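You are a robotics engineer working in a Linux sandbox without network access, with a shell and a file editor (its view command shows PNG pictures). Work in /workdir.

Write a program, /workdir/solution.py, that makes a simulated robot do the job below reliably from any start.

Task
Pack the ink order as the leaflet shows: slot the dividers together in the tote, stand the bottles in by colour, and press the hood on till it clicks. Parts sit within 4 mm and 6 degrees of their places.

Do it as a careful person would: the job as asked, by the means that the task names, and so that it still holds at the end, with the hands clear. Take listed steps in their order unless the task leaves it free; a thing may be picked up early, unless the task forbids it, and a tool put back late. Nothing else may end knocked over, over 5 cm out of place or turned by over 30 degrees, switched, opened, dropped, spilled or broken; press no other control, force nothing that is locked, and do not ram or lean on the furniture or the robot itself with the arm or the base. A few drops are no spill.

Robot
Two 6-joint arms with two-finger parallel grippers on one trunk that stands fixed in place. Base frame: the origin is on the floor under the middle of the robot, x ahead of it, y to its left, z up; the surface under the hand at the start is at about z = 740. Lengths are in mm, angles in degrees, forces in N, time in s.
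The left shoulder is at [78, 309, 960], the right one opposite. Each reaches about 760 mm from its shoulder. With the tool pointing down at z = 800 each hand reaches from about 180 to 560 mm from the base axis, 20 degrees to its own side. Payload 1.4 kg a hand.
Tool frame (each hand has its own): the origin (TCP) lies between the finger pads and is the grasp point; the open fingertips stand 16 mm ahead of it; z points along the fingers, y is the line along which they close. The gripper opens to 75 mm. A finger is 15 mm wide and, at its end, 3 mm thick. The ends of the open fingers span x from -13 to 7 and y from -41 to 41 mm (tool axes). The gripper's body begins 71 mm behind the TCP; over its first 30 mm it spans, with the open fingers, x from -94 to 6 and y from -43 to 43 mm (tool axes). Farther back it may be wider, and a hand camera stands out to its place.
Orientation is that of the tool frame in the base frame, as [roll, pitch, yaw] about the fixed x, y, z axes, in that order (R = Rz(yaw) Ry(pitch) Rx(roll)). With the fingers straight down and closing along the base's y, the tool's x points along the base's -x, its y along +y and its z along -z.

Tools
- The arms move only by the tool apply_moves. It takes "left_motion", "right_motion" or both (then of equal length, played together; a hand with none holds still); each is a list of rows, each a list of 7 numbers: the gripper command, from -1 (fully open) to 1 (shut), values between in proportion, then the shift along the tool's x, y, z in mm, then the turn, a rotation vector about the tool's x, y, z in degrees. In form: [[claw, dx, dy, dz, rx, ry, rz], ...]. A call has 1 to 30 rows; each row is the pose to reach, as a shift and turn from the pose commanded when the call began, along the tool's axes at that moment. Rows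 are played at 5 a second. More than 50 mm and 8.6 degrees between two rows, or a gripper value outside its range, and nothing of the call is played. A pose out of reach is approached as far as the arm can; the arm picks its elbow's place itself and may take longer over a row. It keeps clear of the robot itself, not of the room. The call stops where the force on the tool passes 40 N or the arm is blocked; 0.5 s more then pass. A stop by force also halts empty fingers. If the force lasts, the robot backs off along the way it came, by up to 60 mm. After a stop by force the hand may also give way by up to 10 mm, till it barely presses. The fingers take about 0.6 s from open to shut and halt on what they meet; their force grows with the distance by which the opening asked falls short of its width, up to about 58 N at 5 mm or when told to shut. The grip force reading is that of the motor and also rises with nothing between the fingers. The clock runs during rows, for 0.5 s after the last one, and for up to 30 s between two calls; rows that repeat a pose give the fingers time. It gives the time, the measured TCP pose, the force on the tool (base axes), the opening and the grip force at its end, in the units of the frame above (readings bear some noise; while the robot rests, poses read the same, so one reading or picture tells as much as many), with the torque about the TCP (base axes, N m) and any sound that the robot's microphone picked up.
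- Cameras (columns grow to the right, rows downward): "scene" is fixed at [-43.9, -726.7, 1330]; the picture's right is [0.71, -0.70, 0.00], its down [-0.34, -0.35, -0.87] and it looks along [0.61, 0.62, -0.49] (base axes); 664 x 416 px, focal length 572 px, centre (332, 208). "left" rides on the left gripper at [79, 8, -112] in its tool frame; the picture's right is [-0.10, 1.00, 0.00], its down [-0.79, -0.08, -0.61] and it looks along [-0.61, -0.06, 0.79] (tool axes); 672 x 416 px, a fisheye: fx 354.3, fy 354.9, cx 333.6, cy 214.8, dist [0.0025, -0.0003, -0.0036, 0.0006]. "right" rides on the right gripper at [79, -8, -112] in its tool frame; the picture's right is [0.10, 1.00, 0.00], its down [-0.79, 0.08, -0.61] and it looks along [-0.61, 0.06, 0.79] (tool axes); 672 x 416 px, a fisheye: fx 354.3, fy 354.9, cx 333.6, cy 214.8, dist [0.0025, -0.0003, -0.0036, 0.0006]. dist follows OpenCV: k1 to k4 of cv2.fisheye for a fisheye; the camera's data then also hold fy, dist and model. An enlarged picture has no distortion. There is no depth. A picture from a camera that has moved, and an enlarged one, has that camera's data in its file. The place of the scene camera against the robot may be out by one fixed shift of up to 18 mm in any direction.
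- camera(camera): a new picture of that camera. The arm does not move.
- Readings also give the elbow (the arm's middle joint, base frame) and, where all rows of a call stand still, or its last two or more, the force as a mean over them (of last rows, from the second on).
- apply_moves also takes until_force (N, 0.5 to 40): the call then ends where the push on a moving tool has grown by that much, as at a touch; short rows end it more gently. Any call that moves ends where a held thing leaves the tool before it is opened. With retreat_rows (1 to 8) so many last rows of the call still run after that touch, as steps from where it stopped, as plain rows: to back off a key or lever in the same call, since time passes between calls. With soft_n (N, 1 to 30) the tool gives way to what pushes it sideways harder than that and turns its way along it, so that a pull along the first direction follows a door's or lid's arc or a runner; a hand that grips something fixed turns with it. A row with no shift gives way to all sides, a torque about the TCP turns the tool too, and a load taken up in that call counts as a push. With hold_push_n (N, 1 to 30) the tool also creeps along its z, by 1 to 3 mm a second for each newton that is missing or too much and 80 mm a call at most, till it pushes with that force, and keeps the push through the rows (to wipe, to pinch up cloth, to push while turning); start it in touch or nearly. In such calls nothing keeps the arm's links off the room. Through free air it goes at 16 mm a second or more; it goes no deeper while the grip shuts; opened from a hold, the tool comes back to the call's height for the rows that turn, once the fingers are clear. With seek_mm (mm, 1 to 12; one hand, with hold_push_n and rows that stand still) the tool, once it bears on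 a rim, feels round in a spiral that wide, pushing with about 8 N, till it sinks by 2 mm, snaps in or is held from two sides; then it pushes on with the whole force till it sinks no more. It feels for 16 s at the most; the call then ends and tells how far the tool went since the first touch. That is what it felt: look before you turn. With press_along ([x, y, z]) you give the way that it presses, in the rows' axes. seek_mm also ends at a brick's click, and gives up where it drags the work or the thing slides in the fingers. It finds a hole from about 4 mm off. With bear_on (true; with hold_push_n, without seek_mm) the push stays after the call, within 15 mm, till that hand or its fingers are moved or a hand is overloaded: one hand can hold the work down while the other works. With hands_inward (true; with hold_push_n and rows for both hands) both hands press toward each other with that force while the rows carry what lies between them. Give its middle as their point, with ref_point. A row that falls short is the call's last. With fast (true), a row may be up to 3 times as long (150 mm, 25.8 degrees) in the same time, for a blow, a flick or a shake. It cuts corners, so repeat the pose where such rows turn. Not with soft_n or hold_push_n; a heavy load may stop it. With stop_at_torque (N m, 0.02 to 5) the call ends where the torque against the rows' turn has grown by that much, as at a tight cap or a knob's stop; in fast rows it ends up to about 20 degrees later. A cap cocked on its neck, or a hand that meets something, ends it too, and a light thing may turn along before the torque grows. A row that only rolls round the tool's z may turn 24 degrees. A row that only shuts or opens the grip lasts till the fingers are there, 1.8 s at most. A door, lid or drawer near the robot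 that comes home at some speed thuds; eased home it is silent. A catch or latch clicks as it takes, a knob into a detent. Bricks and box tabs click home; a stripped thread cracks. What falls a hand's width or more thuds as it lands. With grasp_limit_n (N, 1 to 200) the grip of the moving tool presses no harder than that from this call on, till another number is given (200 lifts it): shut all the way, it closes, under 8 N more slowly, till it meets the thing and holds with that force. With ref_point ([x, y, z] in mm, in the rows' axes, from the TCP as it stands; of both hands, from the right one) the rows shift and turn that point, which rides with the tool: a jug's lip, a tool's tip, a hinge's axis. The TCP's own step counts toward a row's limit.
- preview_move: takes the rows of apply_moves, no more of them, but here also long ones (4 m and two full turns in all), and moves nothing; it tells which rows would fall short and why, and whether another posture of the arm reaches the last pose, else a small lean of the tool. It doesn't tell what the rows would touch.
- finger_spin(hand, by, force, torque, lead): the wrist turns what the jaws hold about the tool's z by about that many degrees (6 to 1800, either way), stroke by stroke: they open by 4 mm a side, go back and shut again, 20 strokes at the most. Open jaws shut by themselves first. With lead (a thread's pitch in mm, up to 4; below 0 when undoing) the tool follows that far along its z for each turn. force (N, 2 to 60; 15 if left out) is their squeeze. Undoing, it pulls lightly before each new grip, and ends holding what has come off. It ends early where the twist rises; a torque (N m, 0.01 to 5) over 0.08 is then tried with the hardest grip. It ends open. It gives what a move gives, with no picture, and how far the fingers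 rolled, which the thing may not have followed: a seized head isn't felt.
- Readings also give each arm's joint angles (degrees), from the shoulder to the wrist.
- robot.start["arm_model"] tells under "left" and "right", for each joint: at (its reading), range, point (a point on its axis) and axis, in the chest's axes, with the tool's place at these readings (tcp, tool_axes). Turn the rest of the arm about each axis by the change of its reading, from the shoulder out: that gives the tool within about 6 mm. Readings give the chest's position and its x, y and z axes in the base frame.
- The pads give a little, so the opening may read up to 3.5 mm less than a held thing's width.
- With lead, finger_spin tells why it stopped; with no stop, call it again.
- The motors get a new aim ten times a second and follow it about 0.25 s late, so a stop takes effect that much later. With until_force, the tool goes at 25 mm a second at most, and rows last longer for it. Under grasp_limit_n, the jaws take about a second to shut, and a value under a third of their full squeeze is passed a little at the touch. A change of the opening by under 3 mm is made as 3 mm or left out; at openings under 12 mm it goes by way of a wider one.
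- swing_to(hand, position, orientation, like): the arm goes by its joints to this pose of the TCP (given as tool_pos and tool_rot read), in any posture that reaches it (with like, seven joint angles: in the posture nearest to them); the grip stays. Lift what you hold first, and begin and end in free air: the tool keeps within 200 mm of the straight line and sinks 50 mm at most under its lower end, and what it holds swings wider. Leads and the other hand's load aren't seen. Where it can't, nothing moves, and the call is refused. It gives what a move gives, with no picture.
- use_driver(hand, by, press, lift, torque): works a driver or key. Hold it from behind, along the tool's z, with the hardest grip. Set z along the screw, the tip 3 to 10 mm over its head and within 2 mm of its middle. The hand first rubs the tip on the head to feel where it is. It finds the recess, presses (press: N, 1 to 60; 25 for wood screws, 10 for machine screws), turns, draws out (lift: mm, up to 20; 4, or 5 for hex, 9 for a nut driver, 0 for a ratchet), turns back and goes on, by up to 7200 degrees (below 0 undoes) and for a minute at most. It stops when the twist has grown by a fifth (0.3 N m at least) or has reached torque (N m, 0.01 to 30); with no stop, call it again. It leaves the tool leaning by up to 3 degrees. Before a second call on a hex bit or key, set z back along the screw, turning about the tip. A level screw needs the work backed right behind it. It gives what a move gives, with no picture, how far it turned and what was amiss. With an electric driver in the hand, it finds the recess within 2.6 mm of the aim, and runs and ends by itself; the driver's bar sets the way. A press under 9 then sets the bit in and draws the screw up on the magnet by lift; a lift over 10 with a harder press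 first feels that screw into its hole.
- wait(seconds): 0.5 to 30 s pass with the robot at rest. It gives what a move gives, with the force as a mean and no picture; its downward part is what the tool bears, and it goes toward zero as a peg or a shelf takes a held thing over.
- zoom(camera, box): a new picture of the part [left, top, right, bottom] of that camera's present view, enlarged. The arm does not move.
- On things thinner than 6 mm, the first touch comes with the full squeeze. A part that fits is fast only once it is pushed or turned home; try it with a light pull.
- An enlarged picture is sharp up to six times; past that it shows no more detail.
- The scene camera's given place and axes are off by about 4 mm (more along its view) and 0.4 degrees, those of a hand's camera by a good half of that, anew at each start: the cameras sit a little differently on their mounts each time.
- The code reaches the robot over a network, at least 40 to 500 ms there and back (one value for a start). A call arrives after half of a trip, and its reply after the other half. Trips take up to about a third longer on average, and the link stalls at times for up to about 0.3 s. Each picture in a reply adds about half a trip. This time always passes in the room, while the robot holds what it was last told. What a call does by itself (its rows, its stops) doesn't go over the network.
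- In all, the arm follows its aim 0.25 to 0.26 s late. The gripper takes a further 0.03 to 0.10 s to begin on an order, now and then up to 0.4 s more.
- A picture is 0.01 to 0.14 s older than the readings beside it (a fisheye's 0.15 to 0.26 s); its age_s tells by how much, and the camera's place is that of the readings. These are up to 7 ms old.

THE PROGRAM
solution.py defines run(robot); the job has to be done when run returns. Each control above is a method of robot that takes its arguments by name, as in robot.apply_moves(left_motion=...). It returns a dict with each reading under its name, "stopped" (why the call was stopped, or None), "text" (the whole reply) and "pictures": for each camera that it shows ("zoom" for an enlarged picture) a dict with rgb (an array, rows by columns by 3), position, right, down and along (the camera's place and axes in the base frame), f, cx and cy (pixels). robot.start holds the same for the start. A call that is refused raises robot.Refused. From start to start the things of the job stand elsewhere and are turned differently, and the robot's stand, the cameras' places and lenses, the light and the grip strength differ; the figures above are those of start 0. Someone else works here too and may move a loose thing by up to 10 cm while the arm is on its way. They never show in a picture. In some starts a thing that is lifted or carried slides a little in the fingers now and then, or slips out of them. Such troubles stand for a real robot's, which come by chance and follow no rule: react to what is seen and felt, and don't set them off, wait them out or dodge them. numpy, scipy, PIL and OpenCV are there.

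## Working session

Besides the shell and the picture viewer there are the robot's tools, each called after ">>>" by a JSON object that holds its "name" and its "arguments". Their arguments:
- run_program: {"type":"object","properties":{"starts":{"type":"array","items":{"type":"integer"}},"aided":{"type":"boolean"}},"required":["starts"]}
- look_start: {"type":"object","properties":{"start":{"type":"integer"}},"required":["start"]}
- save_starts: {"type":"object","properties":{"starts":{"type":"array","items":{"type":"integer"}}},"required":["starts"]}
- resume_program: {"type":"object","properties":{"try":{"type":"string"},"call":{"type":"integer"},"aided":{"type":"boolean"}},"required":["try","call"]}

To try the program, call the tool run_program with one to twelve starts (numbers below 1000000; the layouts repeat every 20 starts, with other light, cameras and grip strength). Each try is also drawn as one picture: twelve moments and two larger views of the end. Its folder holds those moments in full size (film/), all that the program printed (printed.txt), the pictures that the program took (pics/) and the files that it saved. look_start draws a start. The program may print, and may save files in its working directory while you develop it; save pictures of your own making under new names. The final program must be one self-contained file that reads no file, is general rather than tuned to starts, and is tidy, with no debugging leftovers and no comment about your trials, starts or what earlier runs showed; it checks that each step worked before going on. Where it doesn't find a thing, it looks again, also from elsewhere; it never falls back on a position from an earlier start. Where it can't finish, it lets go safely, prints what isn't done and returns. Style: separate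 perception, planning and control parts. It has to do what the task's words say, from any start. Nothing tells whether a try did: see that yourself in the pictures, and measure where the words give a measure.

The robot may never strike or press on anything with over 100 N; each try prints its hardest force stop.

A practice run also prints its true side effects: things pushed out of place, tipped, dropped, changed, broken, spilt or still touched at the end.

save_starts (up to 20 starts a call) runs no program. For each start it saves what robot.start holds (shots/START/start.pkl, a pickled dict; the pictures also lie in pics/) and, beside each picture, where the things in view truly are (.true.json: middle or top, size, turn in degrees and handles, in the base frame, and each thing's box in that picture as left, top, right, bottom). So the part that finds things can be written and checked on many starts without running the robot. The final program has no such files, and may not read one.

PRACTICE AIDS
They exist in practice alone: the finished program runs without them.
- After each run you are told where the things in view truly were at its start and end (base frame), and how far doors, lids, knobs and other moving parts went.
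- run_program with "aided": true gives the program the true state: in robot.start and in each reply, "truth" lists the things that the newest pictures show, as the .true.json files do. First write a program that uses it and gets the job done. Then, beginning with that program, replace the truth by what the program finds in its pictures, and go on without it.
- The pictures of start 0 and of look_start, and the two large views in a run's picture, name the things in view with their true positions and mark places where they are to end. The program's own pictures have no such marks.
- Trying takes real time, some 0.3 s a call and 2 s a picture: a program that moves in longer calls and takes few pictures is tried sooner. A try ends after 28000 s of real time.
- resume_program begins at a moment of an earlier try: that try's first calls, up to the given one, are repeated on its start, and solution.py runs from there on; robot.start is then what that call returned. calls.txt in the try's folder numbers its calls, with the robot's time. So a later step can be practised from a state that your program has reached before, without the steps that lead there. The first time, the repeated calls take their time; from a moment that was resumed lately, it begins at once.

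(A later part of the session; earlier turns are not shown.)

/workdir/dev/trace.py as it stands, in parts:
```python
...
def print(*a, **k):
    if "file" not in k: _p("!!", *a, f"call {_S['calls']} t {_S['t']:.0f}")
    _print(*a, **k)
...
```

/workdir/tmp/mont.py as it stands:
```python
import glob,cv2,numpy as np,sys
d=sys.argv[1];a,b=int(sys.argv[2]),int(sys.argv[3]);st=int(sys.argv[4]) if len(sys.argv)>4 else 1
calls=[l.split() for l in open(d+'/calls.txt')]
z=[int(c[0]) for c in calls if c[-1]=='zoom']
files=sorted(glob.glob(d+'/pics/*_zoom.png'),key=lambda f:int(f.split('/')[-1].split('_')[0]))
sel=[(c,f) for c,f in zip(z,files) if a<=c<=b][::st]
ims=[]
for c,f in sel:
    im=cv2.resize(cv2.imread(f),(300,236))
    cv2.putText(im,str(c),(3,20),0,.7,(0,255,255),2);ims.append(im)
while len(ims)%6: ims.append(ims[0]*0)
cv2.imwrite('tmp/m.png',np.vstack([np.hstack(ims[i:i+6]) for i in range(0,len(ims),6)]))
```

```bash
cd /workdir && sed -n 1,262p src/50_planning.py
```

```text
# =============================================================================
# Planning: grasps, clearances and paths.
# =============================================================================

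AMPLE = 30.0            # a clearance beyond which more makes no difference
FINGER_CREDIT = 9.0     # the fingers may come this much closer to things than the rest of the hand
RELAY_COST = 45.0       # of setting a bottle down on its way
MISS_COST = 150.0       # of a grasp like one that has failed
BOTTLE_HANDS = {"right": 0, "left": 8}      # the cost of using each hand for a bottle
DIVIDER_OPENING, BOTTLE_OPENING, NARROW_OPENING, WIDE_OPENING, HOOD_OPENING = 18.0, 44.0, 38.0, 58.0, 36.0
TRUNK_FRONT = 200.0     # the tool stays ahead of this
# Changes of the joints that arch a path upward and tuck it in toward the shoulder, the smallest first.
DETOURS = sorted((np.array([0, -arch - tuck, 1.8 * tuck, -0.8 * tuck, 0, 0])
                  for tuck in (0, 6, 12, 20, 30) for arch in (0, 2, 4, 7, 10, 14)), key=lambda change: -change[1])


def obstacles(scene, *apart):
    """What a hand must keep clear of, as (body, pose) pairs."""
    placed = [(thing.hull, thing.frame) for thing in scene.things if thing not in apart]
    return placed + [(LEAFLET_HULL, scene.tote.frame), (TRUNK_HULL, np.eye(4))]


def partner_body(hand):
    return hand_body(hand.partner.opening, 10), hand.partner.frame


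def clearance(frames, points, placed):
    """For each pose, the least distance of the points that ride on it from the table and the bodies."""
    frames = np.asarray(frames)
    cloud = (points @ frames[:, :3, :3].transpose(0, 2, 1) + frames[:, None, :3, 3]).reshape(-1, 3)
    least = np.minimum(cloud[:, 2] - TABLE, AMPLE)
    for body, frame in placed:
        local = apply(inverse(frame), cloud)
        near = np.all((local > body.corners.min(0) - AMPLE) & (local < body.corners.max(0) + AMPLE), 1)
        if near.any():
            least[near] = np.minimum(least[near], body.clearance(local[near]))
    return least.reshape(len(frames), -1).min(1)


def hand_clearance(tools, opening, placed):
    fingers, rest = hand_probes(opening)
    return np.minimum(clearance(tools, fingers, placed) + FINGER_CREDIT, clearance(tools, rest, placed))


def within_reach(hand, tool, pivot, most=40):
    """The joints for a pose, tipped toward the robot about a pivot if it is out of reach, and that tip."""
    outward = unit((tool[:3, 3] - hand.linkage.points[0]) * [1, 1, 0])
    tips = np.arange(0, most + 0.1, 0.5)
    joints, room = hand.joints_for([turned_about(tool, pivot, tip * np.cross(outward, UP)) for tip in tips])
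    first = np.flatnonzero(room >= 1)
    return (joints[first[0]], tips[first[0]]) if len(first) else (None, np.inf)


def straight_path(hand, *goals, pivot=(0, 0, 0), step=10.0):
    """Joints along straight lines of the tool; pivot is in the tool frame."""
    tools = []
    for start, goal in zip((hand.frame, *goals), goals):
        change = offset(start, goal)
        count = int(max(np.linalg.norm(change[:3]), 3 * np.linalg.norm(change[3:])) / step) + 1
        tools += [nudge(start, change * share) for share in np.arange(1, count + 1) / count]
    path = [within_reach(hand, tool, apply(tool, pivot))[0] for tool in tools]
    if any(joints is None for joints in path):
        raise Failure(f"the {hand.side} hand cannot reach there")


def free_path(scene, hand, goal_joints):
    """Joints from here to the goal, by the least detour that clears the things."""
    start, load = hand.joints, hand.load
    placed = obstacles(scene, load) + [partner_body(hand)]
    change = offset(hand.frame, hand.tool_at(goal_joints))
    count = int(max(np.linalg.norm(change[:3]) / 18, np.linalg.norm(change[3:]) / 3.5,
                    np.abs(goal_joints - start).max() / 4)) + 3
    share = np.linspace(0, 1, count + 1)
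    progress = (1 - np.cos(np.pi * share)) / 2
    best = (-np.inf, None)
    direct = start + np.outer(progress, goal_joints - start)
    high = hand.joints_for(pose([400, hand.linkage.points[0, 1], TABLE + 280], tool_rotation(0, 20)))[0]
    upward = [(high - direct) * [0, 1, 1, 1, 1, 0] * part for part in (0.4, 0.7, 1)]
    for detour in DETOURS + upward:
        path = direct + np.minimum(1, 1.3 * np.sin(np.pi * share))[:, None] * detour
        if hand.linkage.room(path).min() < min(hand.linkage.room(direct).min(), 0):
            continue
        tools = np.array([hand.tool_at(joints) for joints in path])
        gaps = np.minimum(hand_clearance(tools, hand.opening, placed), tools[:, 0, 3] - TRUNK_FRONT)
        if load is not None:
            gaps = np.minimum(gaps, clearance(tools @ load.place, surface_points(load.hull), placed))
        wanted = np.minimum(22, np.minimum(gaps[0] - 2 + 90 * progress, gaps[-1] - 2 + 90 * (1 - progress)))
        shortfall = np.min(gaps - wanted)
        if shortfall >= 0:
            return path[1:]
        if shortfall > best[0]:
            best = (shortfall, path[1:])
    if best[0] < -16:
        raise Failure(f"the {hand.side} hand has no free way")
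    return best[1]


def surface_points(body):
    return np.vstack([body.corners, Body.outline(body, None, 15.0)[0]])


@dataclass
class End:
    """Where a thing is taken from or put: the poses that will do, each with its cost."""
    thing: object
    options: list
    top: float              # the hand must also reach the thing with its origin at this height
    others: tuple = ()      # obstacles besides the things


@dataclass
class Transfer:
    """One hand's way of taking a thing from where it is to a goal."""
    cost: float = np.inf
    hand: object = None
    thing: object = None
    source: np.ndarray = None   # the thing's pose, among those that look the same
    grip: np.ndarray = None     # the tool's pose in the thing's frame
    goal: np.ndarray = None
    opening: float = 0.0

    def poised(self, distance):
        """The tool's pose some way short of its grip on the thing."""
        tool = self.thing.frame @ self.grip
        return shifted(tool, distance * unit(UP - tool[:3, 1] * tool[2, 1]))

    def keep_turn(self, anchor):
        """Of the thing's newly measured pose, keep only where one of its points is."""
        shift = apply(self.thing.frame, anchor) - apply(self.source, anchor)
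        self.thing.move_to(shifted(self.source, shift), self.thing.holder)


def alike(frame, yaws, cost=0.0):
    return [(nudge(frame, [0, 0, 0, 0, 0, yaw]), cost) for yaw in yaws]


def rate_end(scene, hand, end, grips, opening):
    """For each grip the cost of the best option, by the room to move and to things, and that option."""
    frames, costs = (np.array(column) for column in zip(*end.options))
    tools = frames[:, None] @ np.array([grip for grip, _ in grips])
    raised = tools.copy()
    raised[..., 2, 3] += end.top - frames[:, None, 2, 3]
    joints, room = hand.joints_for(tools)
    room = np.minimum(room, hand.joints_for(raised)[1])
    gaps = np.zeros_like(room)
    if (room >= 1).any():
        gaps[room >= 1] = hand_clearance(tools[room >= 1], opening, [*obstacles(scene, end.thing), *end.others])
    misses = sum(np.abs((tools - missed) / [0.25, 0.25, 0.25, 25]).max((2, 3)) < 1 for missed in scene.misses)
    costs = (costs[:, None] + MISS_COST * misses + np.where(gaps < 5, np.inf, 0.35 * np.maximum(24 - gaps, 0) ** 2)
             + 0.15 * np.maximum(22 - room, 0) ** 2
             + 0.04 * np.abs(joints[..., 5]) + 0.1 * np.abs(joints[..., 4] - 90))
    return costs.min(0), frames[costs.argmin(0)]


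def plan_transfers(scene, hand_costs, sources, goals, grips, opening):
    """For each source and each goal the cheapest transfer; the grips come with their costs."""
    table = [[Transfer() for _ in goals] for _ in sources]
    for side, hand_cost in hand_costs.items():
        hand = scene.hands[side]
        rated = [[rate_end(scene, hand, end, grips, opening) for end in ends] for ends in (sources, goals)]
        for (i, (taking, taken)), (j, (putting, put)) in itertools.product(*map(enumerate, rated)):
            costs = hand_cost + taking + putting + [cost for _, cost in grips]
            k = costs.argmin()
            if costs[k] < table[i][j].cost:
                table[i][j] = Transfer(costs[k], hand, sources[i].thing, taken[k], grips[k][0], put[k], opening)
    return table


def cheapest(*rows):
    return min(itertools.chain(*rows), key=lambda transfer: transfer.cost, default=Transfer())


def plan_route(scene, sources, stops, goals, hold, *relay_holds):
    """A bottle's transfer to a goal, or first to a stop on the table if that is better.

    A hold is a list of grips and the opening for them.
    """
    transfers = partial(plan_transfers, scene, BOTTLE_HANDS)
    direct = cheapest(*transfers(sources, goals, *hold))
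    if direct.cost < RELAY_COST + 40:
        return direct
    onward = [cheapest(row).cost + RELAY_COST for row in transfers(stops, goals, *hold)]
    return cheapest([direct], *([replace(first, cost=first.cost + rest) for first, rest in zip(row, onward)]
                                for way in (hold, *relay_holds) for row in transfers(sources, stops, *way)))


def free_spots(scene, radius, *apart):
    """Places on the table with nothing within a radius."""
    spots = np.array([(x, y, TABLE) for x in range(360, 561, 50) for y in range(-476, 477, 56)], float)
    gaps = [body.clearance(apply(inverse(frame), spots + 10 * UP)) for body, frame in obstacles(scene, *apart)]
    return spots[np.min(gaps, 0) > radius]


def plan_set_down(scene, hand):
    """A pose on the table for what a hand holds."""
    load = hand.load
    spots = free_spots(scene, np.linalg.norm(load.hull.corners[:, :2], axis=1).max() + 25, load)
    frames = [lying(spot + BOTTLE_RADIUS * UP, heading) @ upright([0, 0, -50], side) for spot in spots
              for heading in range(0, 360, 30) for side in (0, 180)] if load.colour in BOTTLES else []
    options = [(frame, 500) for frame in frames] + [option for spot in spots for option in alike(
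        pose(spot), range(0, 360, 15), 0.1 * np.linalg.norm(spot - load.middle))]
    if options:
        costs, goals = rate_end(scene, hand, End(load, options, TABLE + 50), [(inverse(load.place), 0)], hand.opening)
        if np.isfinite(costs[0]):
            return goals[0]
    raise Failure(f"there is no place to set the {load.name} down")


def plan_divider(scene, dividers, seat, length):
    """A divider is gripped on its top edge between the slots, by fingers that lean along it.

    Far away it may be let go once it is in its guides, and go in leaning toward the robot.
    """
    spots = {LONG: {-85: 12, -70: 9, -25: 0, -12: 3, 0: 8, 12: 3, 25: 0}, SHORT: {-60: 11, -50: 9, -3: 0}}[length]
    grips = [(pose([x, 0, DIVIDER_HEIGHT - 10], tool_rotation(0, lean)), cost + 0.5 * abs(lean - 20))
             for x, cost in spots.items() for lean in np.arange(5, 71, 2.5)]
    endings = [(0, 0, 0), (18, 0, 20), (34, 0, 30)]
    if length == LONG:
        endings += [(42, 0, 36)] + [(45, s * roll, 36 + 5 * roll) for roll in (4, 8, 10, 12) for s in (-1, 1)]
    options = [(frame @ pose([0, 0, height], turn([roll, 0, 0])), cost) for height, roll, cost in endings
               for frame, _ in alike(scene.tote.frame @ seat, (0, 180))]
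    goal = End(None, options, TABLE + (TOTE_RIM if length == LONG else DIVIDER_TOP) + 5)
    sources = [End(divider, alike(divider.frame, (0, 180)), divider.frame[2, 3] + 20) for divider in dividers]
    return cheapest(*plan_transfers(scene, {"left": 0, "right": 25}, sources, [goal], grips, DIVIDER_OPENING))


def standing_end(bottle, position, yaws=range(-90, 91, 10)):
    in_tote = position[2] > TABLE + TOTE_FLOOR / 2 and (bottle is None or bottle.holder is not None)
    return End(bottle, alike(pose(position), yaws), TABLE + (DIVIDER_TOP + 10 if in_tote else 20))


def lying_end(bottle, middle, heading, cost=0.0):
    options = [(lying(middle, heading) @ upright(-BOTTLE_HULL.middle, side + roll), cost + 0.01 * roll ** 2)
               for side in (0, 180) for roll in range(-36, 37, 12)]
    return End(bottle, options, middle[2] + 40)


CAP_GRIPS = [(pose(CAP_CENTRE + 3 * UP, tool_rotation(0, lean)), 0.025 * (lean - 20) ** 2)
             for lean in np.arange(10, 61, 2.5)]
SIDE_GRIPS = [(pose(CAP_CENTRE, tool_rotation(0, lean)) @ pose([0, 0, -7]), 0.1 * abs(lean - 60))
              for lean in (*range(-65, -34, 5), *range(35, 126, 5))]
BODY_GRIPS = [(pose([0, 0, z], tool_rotation(0, lean)) @ pose([0, 0, -6]), 40 + 0.2 * abs(lean - 110) + abs(z - 36))
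              for z in (12, 36) for lean in range(70, 156, 7)]


def plan_bottle(scene, bottles, cells):
    """The next move of a standing bottle, toward the cell that is hardest to reach."""
    if not (bottles and cells):
        return Transfer()
    sources = [standing_end(bottle, bottle.frame[:3, 3]) for bottle in bottles]
    goals = [standing_end(None, apply(scene.tote.frame, cell)) for cell in cells]
    for goal in goals:
        goal.thing = next((bottle for bottle in bottles if bottle.holder is scene.tote), None)
    table = plan_transfers(scene, BOTTLE_HANDS, sources, goals, CAP_GRIPS, BOTTLE_OPENING)
    hardest = np.argmax([cheapest(column).cost for column in zip(*table)])
    stops = [standing_end(None, spot) for spot in free_spots(scene, BOTTLE_RADIUS + 28)]
    return plan_route(scene, sources, stops, [goals[hardest]], (CAP_GRIPS, BOTTLE_OPENING))
```

View /workdir/runs/042_start280/film.png

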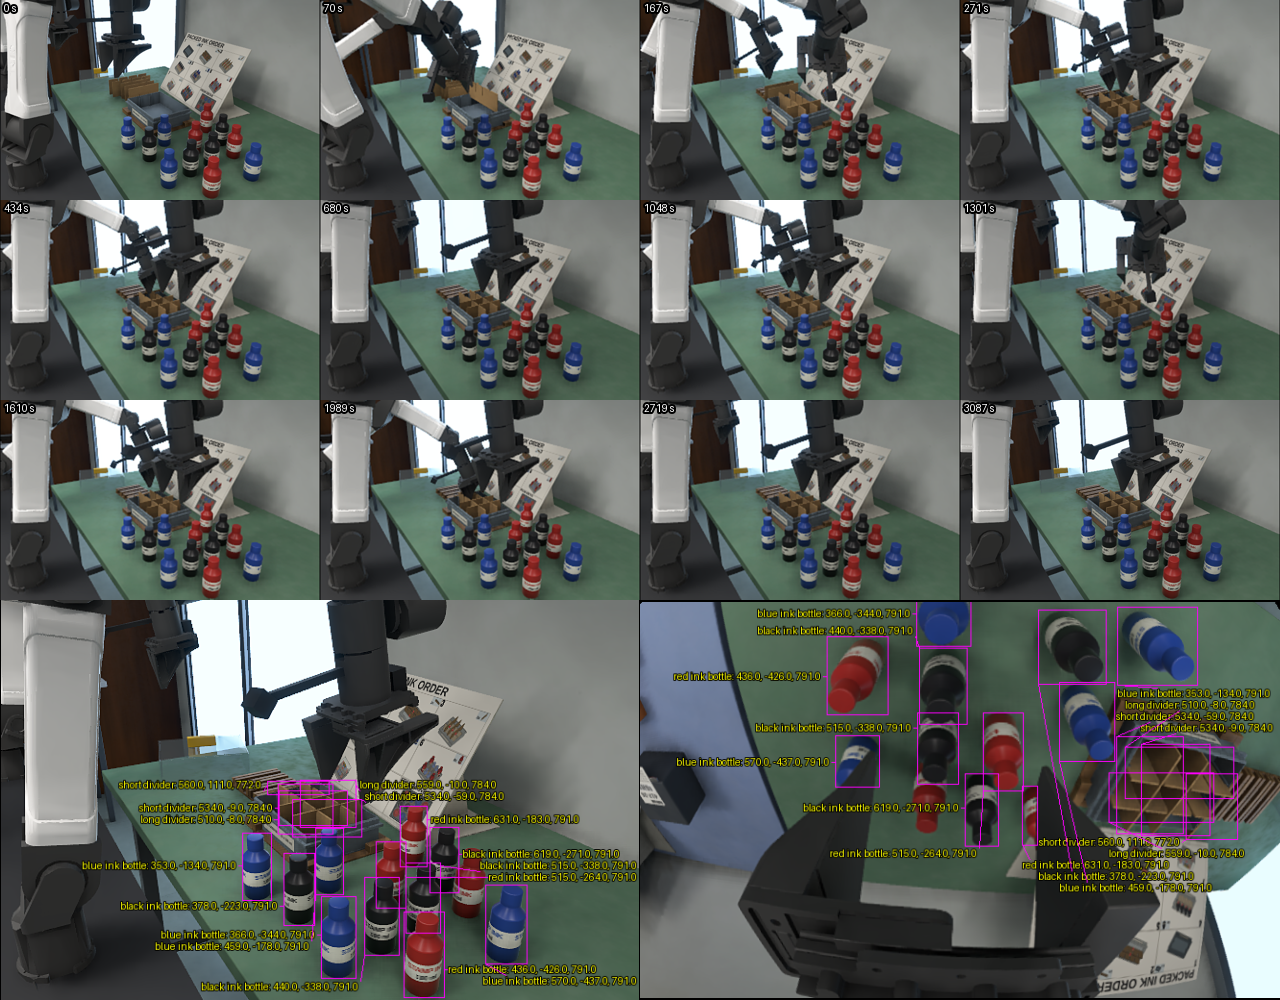

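```bash
cd /workdir && awk '$2>170 && $2<290' runs/042_start280/calls.txt | awk '{printf "%s:%s:%s ", $1,$2,substr($4,1,1)}'; echo; OMP_NUM_THREADS=1 python tmp/mont.py runs/042_start280 125 185
```

```text
92:172.9:a 93:173.0:z 94:174.6:a 95:176.2:a 96:179.9:a 97:180.0:z 98:180.9:z 99:183.2:a 100:183.3:z 101:185.2:a 102:185.3:z 103:190.1:a 104:190.2:z 105:194.2:a 106:194.4:z 107:196.4:a 108:198.2:a 109:198.3:z 110:202.3:a 111:202.4:z 112:204.4:a 113:204.5:z 114:205.0:z 115:208.0:a 116:208.1:z 117:209.7:a 118:211.3:a 119:212.9:a 120:213.7:s 121:218.3:a 122:219.1:s 123:219.2:z 124:220.2:z 125:226.7:a 126:232.2:a 127:232.2:z 128:234.4:a 129:234.5:z 130:236.8:a 131:239.1:a 132:241.3:a 133:243.5:a 134:245.5:a 135:250.9:a 136:256.4:a 137:256.5:z 138:263.1:a 139:268.7:a 140:268.8:z 141:271.0:a 142:271.1:z 143:273.0:a 144:273.1:z 145:275.7:a 146:278.1:a 147:280.1:a 148:282.5:a 149:284.3:a 150:289.8:a 
```

View /workdir/runs/042_start278/film.png

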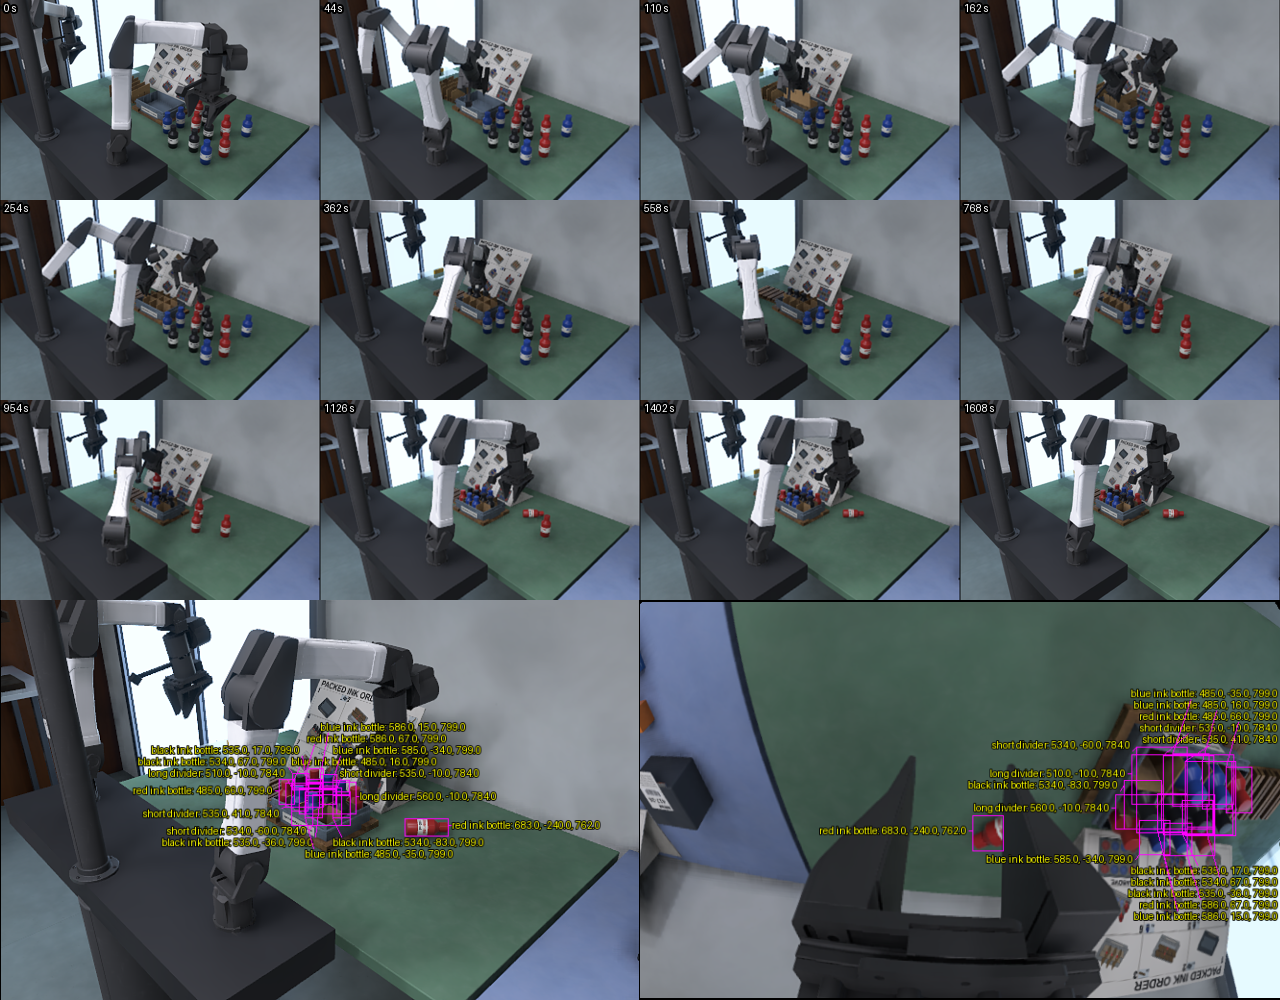

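View /workdir/runs/042_start294/film.png

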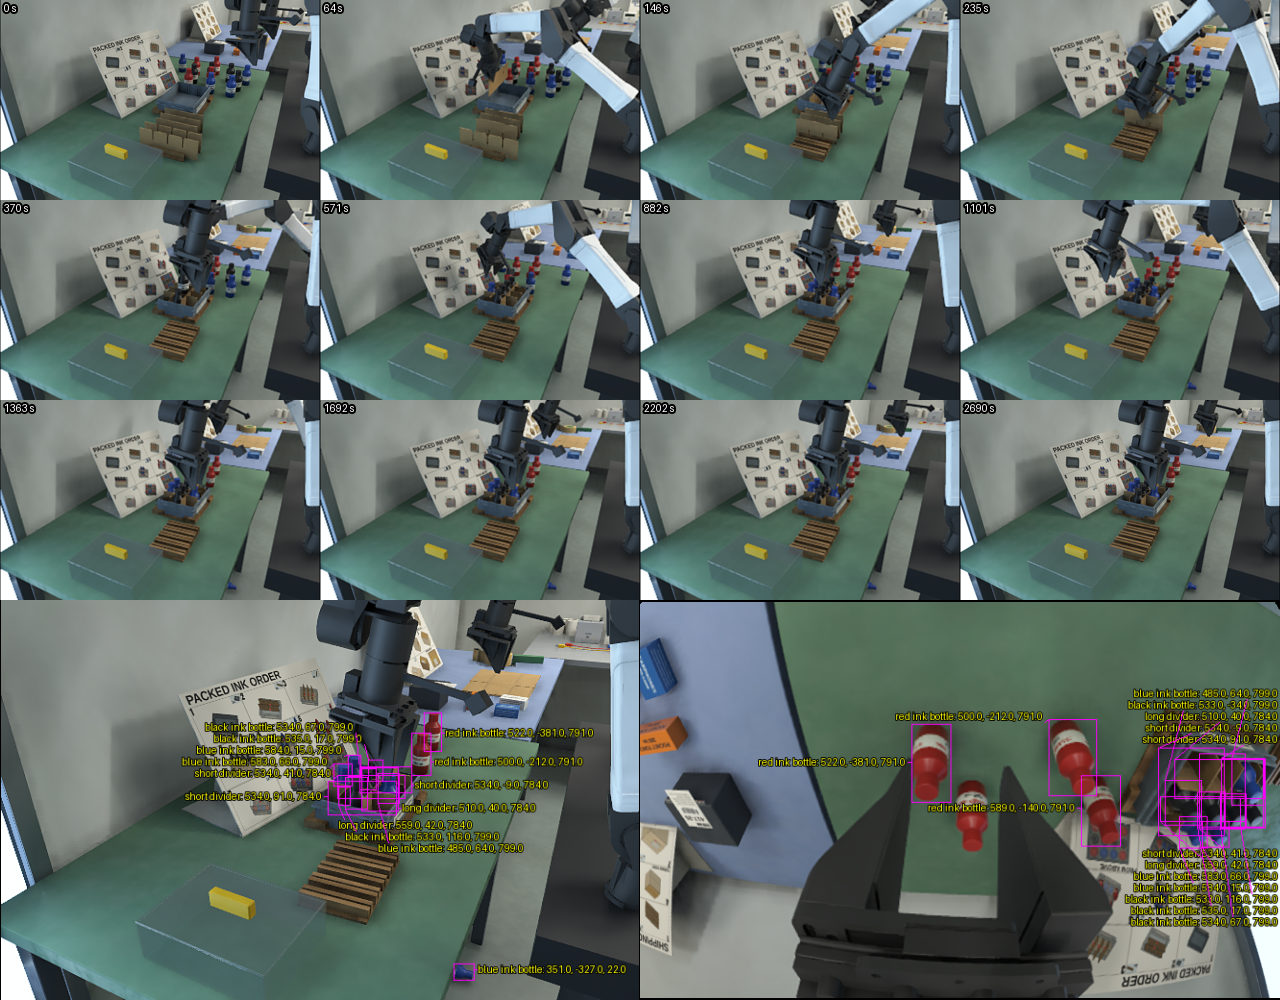

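```bash
cd /workdir && OMP_NUM_THREADS=1 python tmp/mont.py runs/042_start280 105 160; ls dev tmp | tr '\n' ' '; cat dev/rp.py
```

```text
dev: body.py crop.py cut.py dl.py drop.py ex1.py ex2.py ex3.py ex4.py ex5.py exlib.py force.py hood1.py hood2.py inject.py kin.py ov.py res.py rp.py show.py sub.py sum.sh trace.py  tmp: X.pkl a.png a1.png acc.pkl acc.py acc2.npy acc2.py b.png b0.py b1.py b2.py ba.py bend.py bias.py bias2.py body.pkl c.png cal.py cal2.py cal3.py cal4.py cases.pkl cells.pkl cells.py cells2.py data.pkl e.py e1.py e2.py e3.py e4.py e5.py ed.py ed1.py ed2.py ed3.py ed4.py ends.py ex0.pkl ex1.pkl f1.py f2.py f3.py f4.py fa_0.pkl fa_1.pkl fb_0.pkl fb_1.pkl finger10.py finger11.py finger2.py finger2_0.pkl finger2_1.pkl finger3.py finger4.py finger5.py finger6.py finger7.py finger7_0.pkl finger7_1.pkl finger8.py finger9.pkl finger9.py fingerpics.pkl fingerset.pkl fingerset.py fits0.pkl fits1.pkl fr.py fr2.py g.py g1.py g2.py g3.py g4.py g5.py h0.py h1.py h10.py h11.py h12.py h1_0.pkl h1_0.txt h1_1.pkl h1_1.txt h2.py h3.py h3_0.txt h3_1.txt h4.py h5.py h6.py h7.py h8.py h9.py hT.pkl hT2.pkl hT34.pkl hc.pkl held1.py held2.py held2_0.pkl held2_1.pkl held3.py held_0.pkl held_1.pkl hh.pkl hoods.pkl k.py k1.npy k1.py k2.py k2_0.pkl k2_1.pkl k2s.py k3.py k3_0.npy k3_1.npy k3s.py k4.py k5.py k6.py k6_0.npy k6_0.npz k6_1.npy k6_1.npz k6s.py k7.py k7_0.npz k7_1.npz k7s.py k8.py k8_0.npy k8_1.npy l0.txt l1.txt land.pkl land.py land2.py lay.py lay0.pkl lay1.pkl lw.py ly.py m.png m0.png m1.png m2.png m3.png mkres.py mnt.py mont.py o0 o1 pushes.py r1.py r2.py r242.py r242b.py sag.py sag2.py seq.py slips.py snapstat.py solution_032.py src_021 src_024 src_025 src_026 sw0.txt sw1.txt swing.py swing2.py swing_0.pkl swing_1.pkl t1.py t10.py t11.py t12.py t13.py t2.py t3.py t4.py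 t5.py t6.py t7.py t8.py t9.py tr.py v1.py import sys;sys.path.insert(0,'/workdir/dev')
from dl import *
class _R: pass
_C={}
def _load(run):
    if run not in _C:
        d='/workdir/runs/'+run
        _C[run]=pickle.load(open(d+'/snap.pkl','rb'))+(sorted(glob.glob(d+'/pics/*_zoom.png'),key=lambda f:int(f.split('/')[-1].split('_')[0])),)
    return _C[run]
def picture(run,pic):
    f=_load(run)[3][pic-1];p=json.load(open(f[:-4]+'.json'));p['rgb']=cv2.imread(f)[:,:,::-1];return View(p)
def replay(run,pic,job=None):
    """job, scene, hand, view as they were when that picture was taken (things kept if job is given)"""
    snaps,start,pics,_=_load(run);side,s=snaps[pic];new=job is None
    if new:
        r=_R();r.start={**start,'pictures':pics};job=Job(r)
    sc=job.scene;c=sc.calibration;c.state,c.doubt,c.last=s['state'].copy(),s['doubt'].copy(),dict(s['last'])
    for k,h in s['hands'].items(): vars(sc.hands[k]).update(h)
    for name,colour,place,kind,di in s['things'] if new else ():
        t=sc.dividers[di] if di is not None else sc.rack if name=='rack' else sc.hood if name=='hood' else new_bottle(colour,place)
        t.place=place;t.holder={None:None,'tote':sc.tote,'rack':sc.rack,**sc.hands}[kind];sc.add(t)
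        if kind in sc.hands: sc.hands[kind].load=t
    return job,sc,sc.hands[side],picture(run,pic)
def show(sc): return ' '.join(b.name[:3]+'~'*int(is_lying(b.frame))+str(np.round(b.middle[:2]).astype(int)) for b in sc.bottles())
```

View /workdir/tmp/m.png

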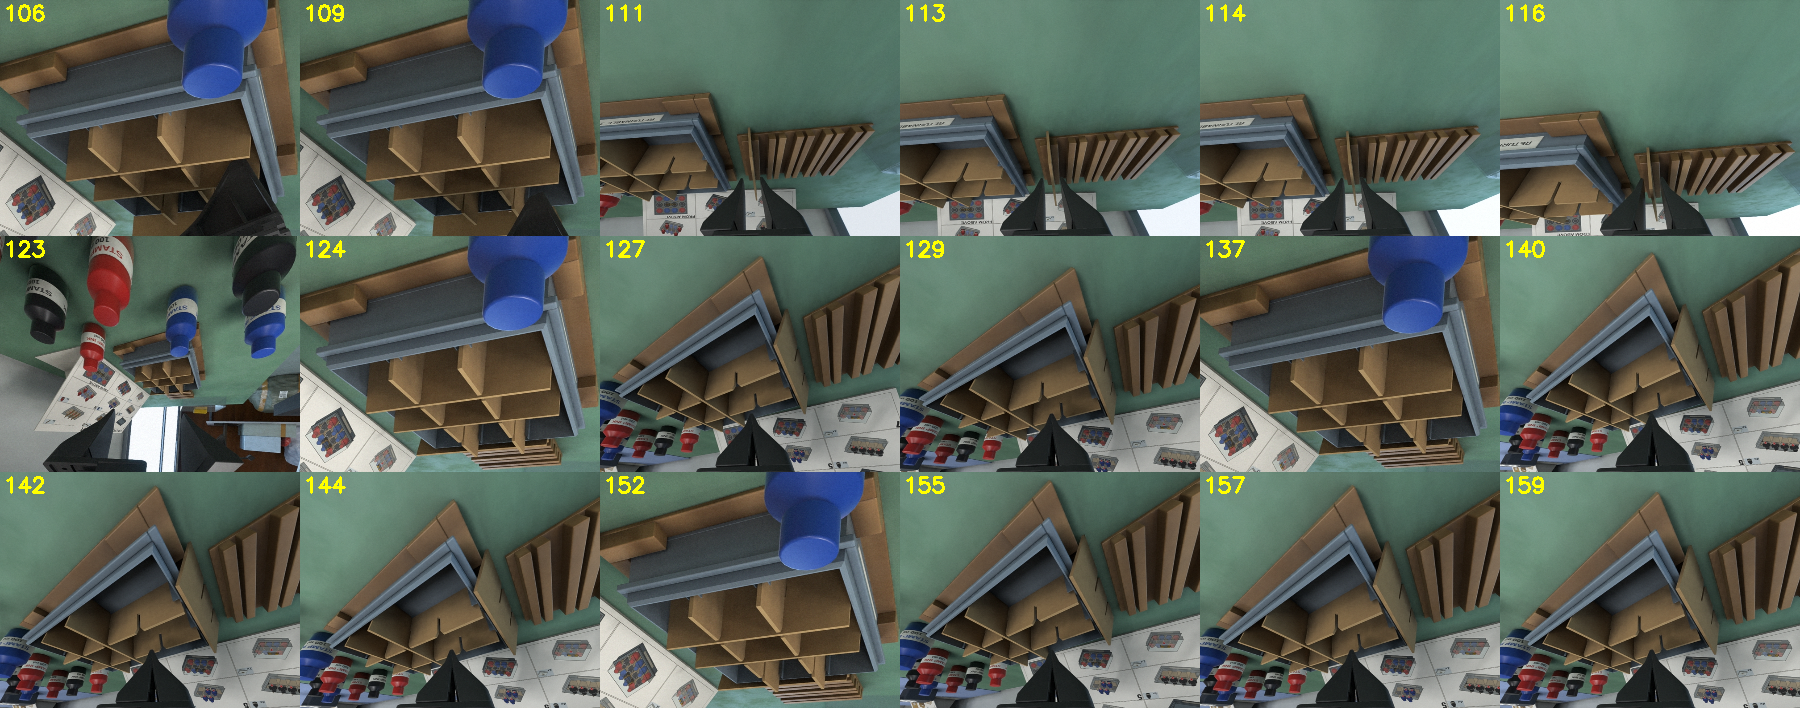

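```bash
cd /workdir && grep -n swing runs/042_start294/calls.txt | head -5; grep -n swing runs/042_start278/calls.txt | head; grep -n swing runs/042_start277/calls.txt | head; cat tmp/slips.py; cat dev/drop.py; for r in 03 04; do grep -h "Setback" runs/${r}*/printed.txt | sed 's/Setback with [^:]*: //; s/black\|blue\|red/X/' | sort | uniq -c | sort -rn; done; ls -d runs/03* runs/04* | wc -l
```

```text
329:329 592.9 s swing_to
330:330 593.8 s swing_to
204:204 387.4 s swing_to
205:205 388.3 s swing_to
506:506 992.8 s swing_to
507:507 993.7 s swing_to
469:469 1078.2 s swing_to
470:470 1079.4 s swing_to
481:481 1105.3 s swing_to
482:482 1106.4 s swing_to
import glob,re
rows=[]
for f in sorted(glob.glob('runs/0[23]*_start*/log.txt')):
    L=open(f).read().split('\n')
    for i,l in enumerate(L):
        if 'slipped' in l:
            j=i; plays=[]
            while j>0 and not re.match(r'== take_(bottle|hood|divider).* call',L[j]):
                if 'play' in L[j] : plays.append(L[j])
                j-=1
            held=[p for p in plays if re.search(r'w(2[2-6]|1[4-7]|3[89]|4[0-1])\.\d',p)]
            # plays after the grasp
            k=next((n for n in range(j,i) if 'done' in L[n]),None)
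            after=[x for x in L[k:i] if 'play' in x] if k else []
            t0=[x for x in L[j:(k or i)] if 'play' in x]
            t0=int(re.search(r' t(\d+)',t0[-1]).group(1)) if t0 else -1
            t1=int(re.search(r' t (\d+)',l).group(1))
            print(f.split('/')[1],l.split('the ')[2].split(' slipped')[0],'calls after grasp',len(after),'dt',t1-t0, [x.split()[1] for x in L[j:i] if x.startswith('==') and 'done' not in x][1:])

# ---- dev: topple bottles by dropping them, then stand them up again ----
def _truth(job):
    r = job.right.robot.camera(camera="scene"); return r.get("truth") or []
def _run(robot):
    job = Job(robot); sc = job.scene; rng = np.random.default_rng(int(abs(robot.start["left_tool_pos"][0] * 977)) % 100000)
    job.persist("survey", job.survey); job.stand(job.left, PARKED)
    for k in range(3):
        def drop():
            job.let_go()
            cands = [b for b in sc.bottles() if b.holder is None and not is_lying(b.frame)]
            b = cands[rng.integers(len(cands))]
            p = plan_bottle(sc, [b], CELLS[BLACK][:2]); job.stand(p.hand.partner, PARKED); job.take_bottle(p); h = p.hand
            goal = turned_about(shifted(h.frame, [*rng.uniform(-25, 25, 2), rng.uniform(-30, 0)]), h.frame[:3, 3], [*rng.normal(0, 9, 2), 0])
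            h.follow(straight_path(h, goal)); job.release(h, 60, None); sc.forget(b); robot.wait(seconds=2); job.get_clear(h)
            _p("!! dropped", b.name, _f(b.frame[:3, 3], 0))
        if not job.persist("drop", drop): break
        def stand_up():
            job.let_go(); job.retrying = True; job.stand(job.left, PARKED); job.survey_bottles()
            for _ in range(8):
                down = [b for b in sc.bottles() if is_lying(b.frame)]
                if not down:
                    if len(sc.bottles()) != 12: raise Failure(f"{len(sc.bottles())} bottles")
                    return
                plans = itertools.chain((plan_raising(sc, b) for b in down), (plan_clearing(sc, b) for b in down))
                p = next((p for p in plans if p.hand), None)
                if p is None: raise Failure("no plan")
                job.stand(p.hand.partner, PARKED); job.take_bottle(p); job.set_down(p.hand, p.goal)
                if p.thing in down: job.stand(job.left, PARKED); job.survey_bottles()
            raise Failure("too many")
        ok = job.persist("stand up", stand_up); print("round", k, ok)
        if not ok: break
    job.persist("withdraw", job.withdraw)
    137 the X bottle slipped out of the fingers.
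     54 a X bottle was not found.
     23 the fingers did not close on the X bottle.
     20 no way was found to put a X bottle in.
     19 the hood did not click.
     11 the hood slipped out of the fingers.
      3 the short divider is not where it was.
      3 the X bottle is not where it was.
      2 the X bottle did not go in.
      1 the fingers did not close on the hood.
     19 the short divider does not stand on the tote's floor.
     19 no way was found to put a X bottle in.
     19 a X bottle was not found.
     13 the X bottle slipped out of the fingers.
      1 the short divider slipped out of the fingers.
      1 the right hand was held back.
      1 the hood slipped out of the fingers.
121
```

```bash
cd /workdir && sed -n 318,345p runs/042_start294/calls.txt | awk '{printf "%s:%s:%s ", $1,$2,substr($4,1,1)}'; echo; OMP_NUM_THREADS=1 python tmp/mont.py runs/042_start294 316 345; for d in runs/03[0-9]_* runs/04*; do s=$(grep -c slipped $d/printed.txt); e=$(grep -c "is packed" $d/printed.txt); i=$(grep -c "_INJ" $d/solution.py); echo "${d:5:3} $s $e $i"; done | awk '{n[$1]++; s[$1]+=$2; e[$1]+=$3; w[$1]+=($2>0); i[$1]=$4} END{for(k in n) print k, n[k], "slips", s[k], "in", w[k], "packed", e[k], "inj", i[k]}' | sort
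```

```text
318:571.5:a 319:571.6:z 320:578.3:a 321:583.4:a 322:583.5:z 323:585.6:a 324:585.8:z 325:587.4:a 326:587.6:z 327:589.0:a 328:592.0:a 329:592.9:s 330:593.8:s 331:598.0:a 332:598.2:z 333:603.0:a 334:603.1:z 335:608.4:a 336:608.5:z 337:616.1:a 338:616.2:z 339:621.9:a 340:622.0:z 341:627.9:a 342:628.0:z 343:634.9:a 344:635.0:z 345:640.6:a 
030 12 slips 13 in 7 packed 11 inj 0
031 4 slips 0 in 0 packed 0 inj 0
032 12 slips 5 in 2 packed 12 inj 0
033 12 slips 59 in 12 packed 8 inj 12
034 10 slips 49 in 10 packed 8 inj 12
035 1 slips 0 in 0 packed 0 inj 0
036 12 slips 8 in 6 packed 12 inj 0
037 8 slips 5 in 3 packed 8 inj 0
038 12 slips 9 in 6 packed 12 inj 0
039 2 slips 0 in 0 packed 2 inj 0
040 12 slips 7 in 5 packed 12 inj 0
041 12 slips 1 in 1 packed 12 inj 0
042 12 slips 7 in 5 packed 9 inj 0
```

View /workdir/tmp/m.png

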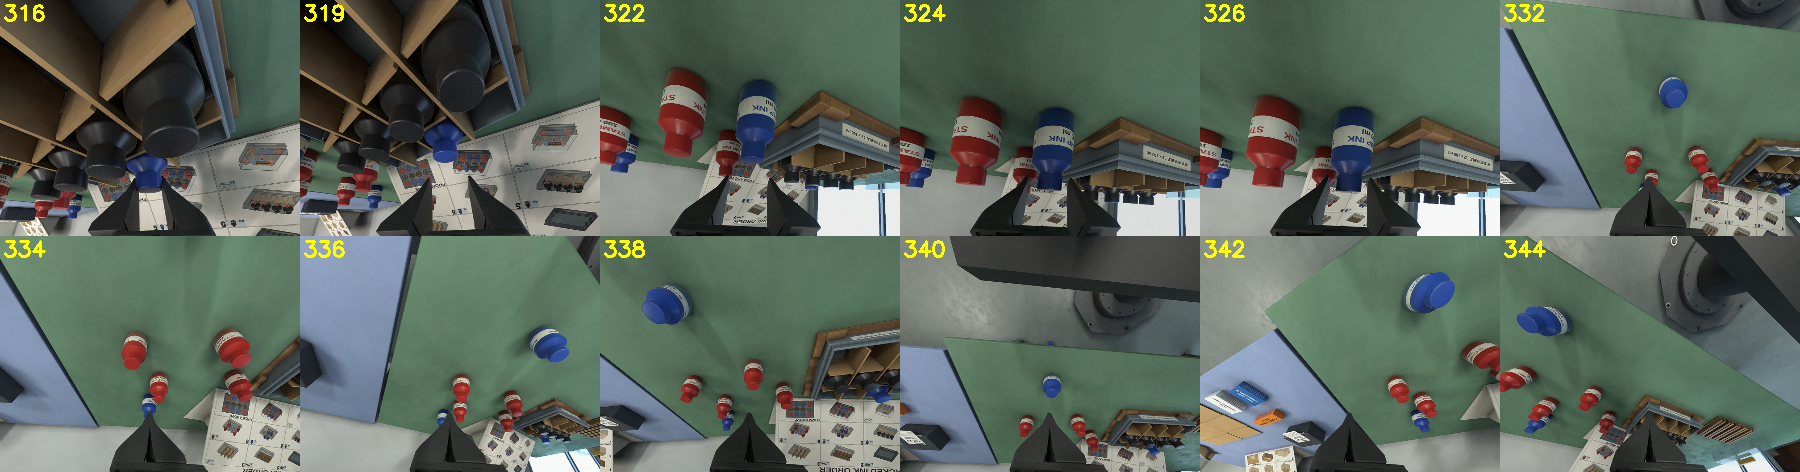

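>>> {"name": "save_starts", "arguments": {"starts": [278,280]}}

```text
shots/278: start.pkl, pics/000_scene.true.json, pics/000_right.true.json, pics/000_left.true.json
shots/280: start.pkl, pics/000_scene.true.json, pics/000_right.true.json, pics/000_left.true.json
```

```bash
cd /workdir && cat dev/dl.py | head -60; ls shots | tr '\n' ' '; cat > tmp/where.py <<'E'
import glob,re,numpy as np,pickle
rows=[]
for f in sorted(glob.glob('runs/0[234]*_start*/log.txt')):
    L=open(f).read().split('\n'); inj=any('inject' in l for l in L)
    for i,l in enumerate(L):
        if 'slipped' in l and l.startswith('!!'):
            j=i
            while j>0 and not L[j].startswith(' plan'): j-=1
            m=re.search(r'from\[(\S+) (\S+)\]',L[j]); src=np.array([float(m.group(1)),float(m.group(2))]) if m else None
            what=l.split('the ')[-2].split(' slipped')[0]
            k=next((n for n in range(i,len(L)) if L[n].startswith(' plan')),len(L))
            B=[x for x in L[i:k] if x.startswith('  bottles')]
            ly=re.findall(r'(\w\w\w)~\[(\S+) (\S+)\]',B[-1]) if B else []
            ly=[np.array([float(a),float(b)]) for c,a,b in ly if c==what[:3]]
            was='tilt' in L[j] and 'raising' in L[j]
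            rows.append((f.split('/')[1],inj,what,src,ly,was))
import collections
print(collections.Counter((r[1],r[2].split()[-1]) for r in rows))
for inj in (False,True):
    R=[r for r in rows if r[1]==inj and 'bottle' in r[2] and r[3] is not None and not r[5]]
    D=np.array([min((p-r[3] for p in r[4]),key=np.linalg.norm) for r in R if r[4]])
    print('inj',inj,len(R),'lying',len(D),'dist pct',np.percentile(np.linalg.norm(D,axis=1),[10,25,50,75,90,100]).round(),'mean',D.mean(0).round())
    print(D.round().astype(int).tolist())
print([r[0] for r in rows if 'divider' in r[2]])
E
OMP_NUM_THREADS=1 python tmp/where.py; grep -l "divider slipped" runs/*/printed.txt
```

```text
import glob,json,pickle,sys,time
for _f in sorted(glob.glob('/workdir/src/[0-9]*.py')):
    exec(compile(open(_f).read(),_f,'exec'),globals())
np.set_printoptions(precision=2,suppress=True,linewidth=170)
def load(run,i):
    f=glob.glob(f'/workdir/runs/{run}*/pics/{i:03d}_*.png')[0]
    p=json.load(open(f[:-4]+'.json'));p['rgb']=cv2.imread(f)[:,:,::-1]
    return View(p)
def draw(view,placed,idx=(0,),s=1,gain=None):
    im=view.rgb[:,:,::-1]
    im=np.clip(255*(im/np.percentile(im,98))**0.8,0,255).astype(np.uint8)
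    im=cv2.resize(im,None,fx=s,fy=s,interpolation=cv2.INTER_CUBIC)
    for i in idx:
        e=EdgeSet(view,placed,i,1.5,3.0); sup=e.support(e.moved(placed[i][1]))
        for p,q in zip(e.pixels,sup):
            cv2.circle(im,tuple(int(round(x)) for x in ((p+.5)*s-.5)*8),int(8*(1 if s==1 else 1.3)),(0,255,0) if q>.25 else (0,0,255),-1,cv2.LINE_AA,3)
    return im
def tile(ims,cols,out='/workdir/tmp/a.png',scale=1):
    H=max(i.shape[0] for i in ims);W=max(i.shape[1] for i in ims)
    ims=[np.pad(i,((0,H-i.shape[0]),(0,W-i.shape[1]),(0,0))) for i in ims]
    while len(ims)%cols: ims.append(ims[0]*0)
    im=np.vstack([np.hstack(ims[i:i+cols]) for i in range(0,len(ims),cols)])
    if scale!=1: im=cv2.resize(im,None,fx=scale,fy=scale,interpolation=cv2.INTER_AREA)
    cv2.imwrite(out,im)
def mount(side):
    s=1 if side=='left' else -1
    return pose([79,8*s,-112],nearest_rotation([[-.1*s,1,0],[-.79,-.08*s,-.61],[-.61,-.06*s,.79]]))
def label(im,t):
    cv2.putText(im,t,(3,18),0,.55,(0,255,255),1,cv2.LINE_AA);return im
def calibrate(make,P,fixed,groups,iters=6,verbose=True):
    """groups: list of [views, frame, others]; refines P and frames"""
    keys=[k for k in P if k not in fixed]
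    for it in range(iters):
        B=make(**P);Bs=[make(**{**P,k:P[k]+.001}) for k in keys]
        n=len(keys)+6*len(groups);H=np.eye(n)*1e-2;g=np.zeros(n)
        for gi,(vs,T,oth) in enumerate(groups):
            eye=inverse(T)[:3,3];O=B.outline(eye,2.0001)[0]
            if isinstance(B,RoundBody):
                from scipy.spatial import cKDTree
                dO=[]
                for b in Bs:
                    o=b.outline(eye,2.0001)[0];d=o[cKDTree(o).query(O)[1]]-O;d[np.linalg.norm(d,axis=1)>.01]=0;dO.append(d*1000)
            else:
                corners=lambda b:np.vstack([s.corners for s in b.solids]);C=corners(B);E=[];o=0
                for s in B.solids:
                    for e in s.edges: E.append([o+np.argmin(np.abs(s.corners-p).sum(1)) for p in e])
                    o+=len(s.corners)
                E=np.array(E);A=C[E[:,0]];D=C[E[:,1]]-A;dC=[(corners(b)-C)*1000 for b in Bs]
            for v in vs:
                e=EdgeSet(v,[(B,T),*oth],0,3.5 if it<iters/2 else 1.2,2.0001)
                if len(e.points)<10: continue
                gaps,w=e.pull(T,1.5 if it<iters/3 else .6 if it<iters*2/3 else .25);now=e.moved(T);p0=e.points.copy()
                if isinstance(B,RoundBody):
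                    j=cKDTree(O).query(p0)[1];dP=[d[j] for d in dO]
                else:
                    lam=np.clip(((p0[:,None]-A)*D).sum(2)/(D*D).sum(1),0,1);d=np.linalg.norm(A+lam[...,None]*D-p0[:,None],axis=2);j=d.argmin(1);l=lam[np.arange(len(j)),j][:,None]
                    dP=[(1-l)*d[E[j,0]]+l*d[E[j,1]] for d in dC]
                J=np.zeros((n,len(gaps)))
                for ki in range(len(keys)):
                    e.points=p0+.01*dP[ki];J[ki]=(e.moved(T)-now)/.01
0 1 10 11 12 13 14 15 16 17 18 19 2 278 280 3 4 5 6 7 8 9 Counter({(True, 'bottle'): 98, (False, 'bottle'): 61, (True, 'hood'): 10, (False, 'hood'): 5})
inj False 54 lying 26 dist pct [ 51.  65.  76.  79. 100. 327.] mean [ 2. 18.]
[[300, 131], [38, 23], [42, 29], [-32, 72], [96, 57], [-89, 124], [29, -43], [36, -67], [32, 64], [-29, -24], [-37, -39], [4, 89], [-74, -25], [51, 37], [-78, -1], [53, -34], [71, 28], [-73, 31], [-64, -40], [-78, -15], [-1, -86], [10, 69], [1, 77], [-30, 66], [-85, -8], [-42, -58]]
inj True 79 lying 52 dist pct [ 60.  74.  79. 106. 171. 429.] mean [-51.  36.]
[[42, 65], [-64, 44], [-27, 58], [-58, 40], [-73, 34], [80, -72], [33, 66], [-40, 64], [79, -80], [-181, 204], [125, 119], [-45, -39], [-39, 32], [-57, 44], [-77, -10], [-73, -10], [-224, 7], [-88, 16], [-79, 13], [-72, 18], [-74, -35], [1, 106], [-9, 68], [-85, 0], [-33, 7], [-56, 35], [-69, 33], [-77, 3], [61, 110], [-44, -16], [-78, -22], [-37, -42], [-80, -9], [-76, 14], [92, 211], [-51, 55], [-69, 39], [110, 61], [-75, 12], [-57, 49], [-144, 25], [-265, -48], [-58, 68], [75, 30], [-62, 47], [-424, 66], [-50, 9], [-83, -15], [-67, 57], [-70, 24], [22, 159], [27, 157]]
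[]
runs/042_start280/printed.txt
```

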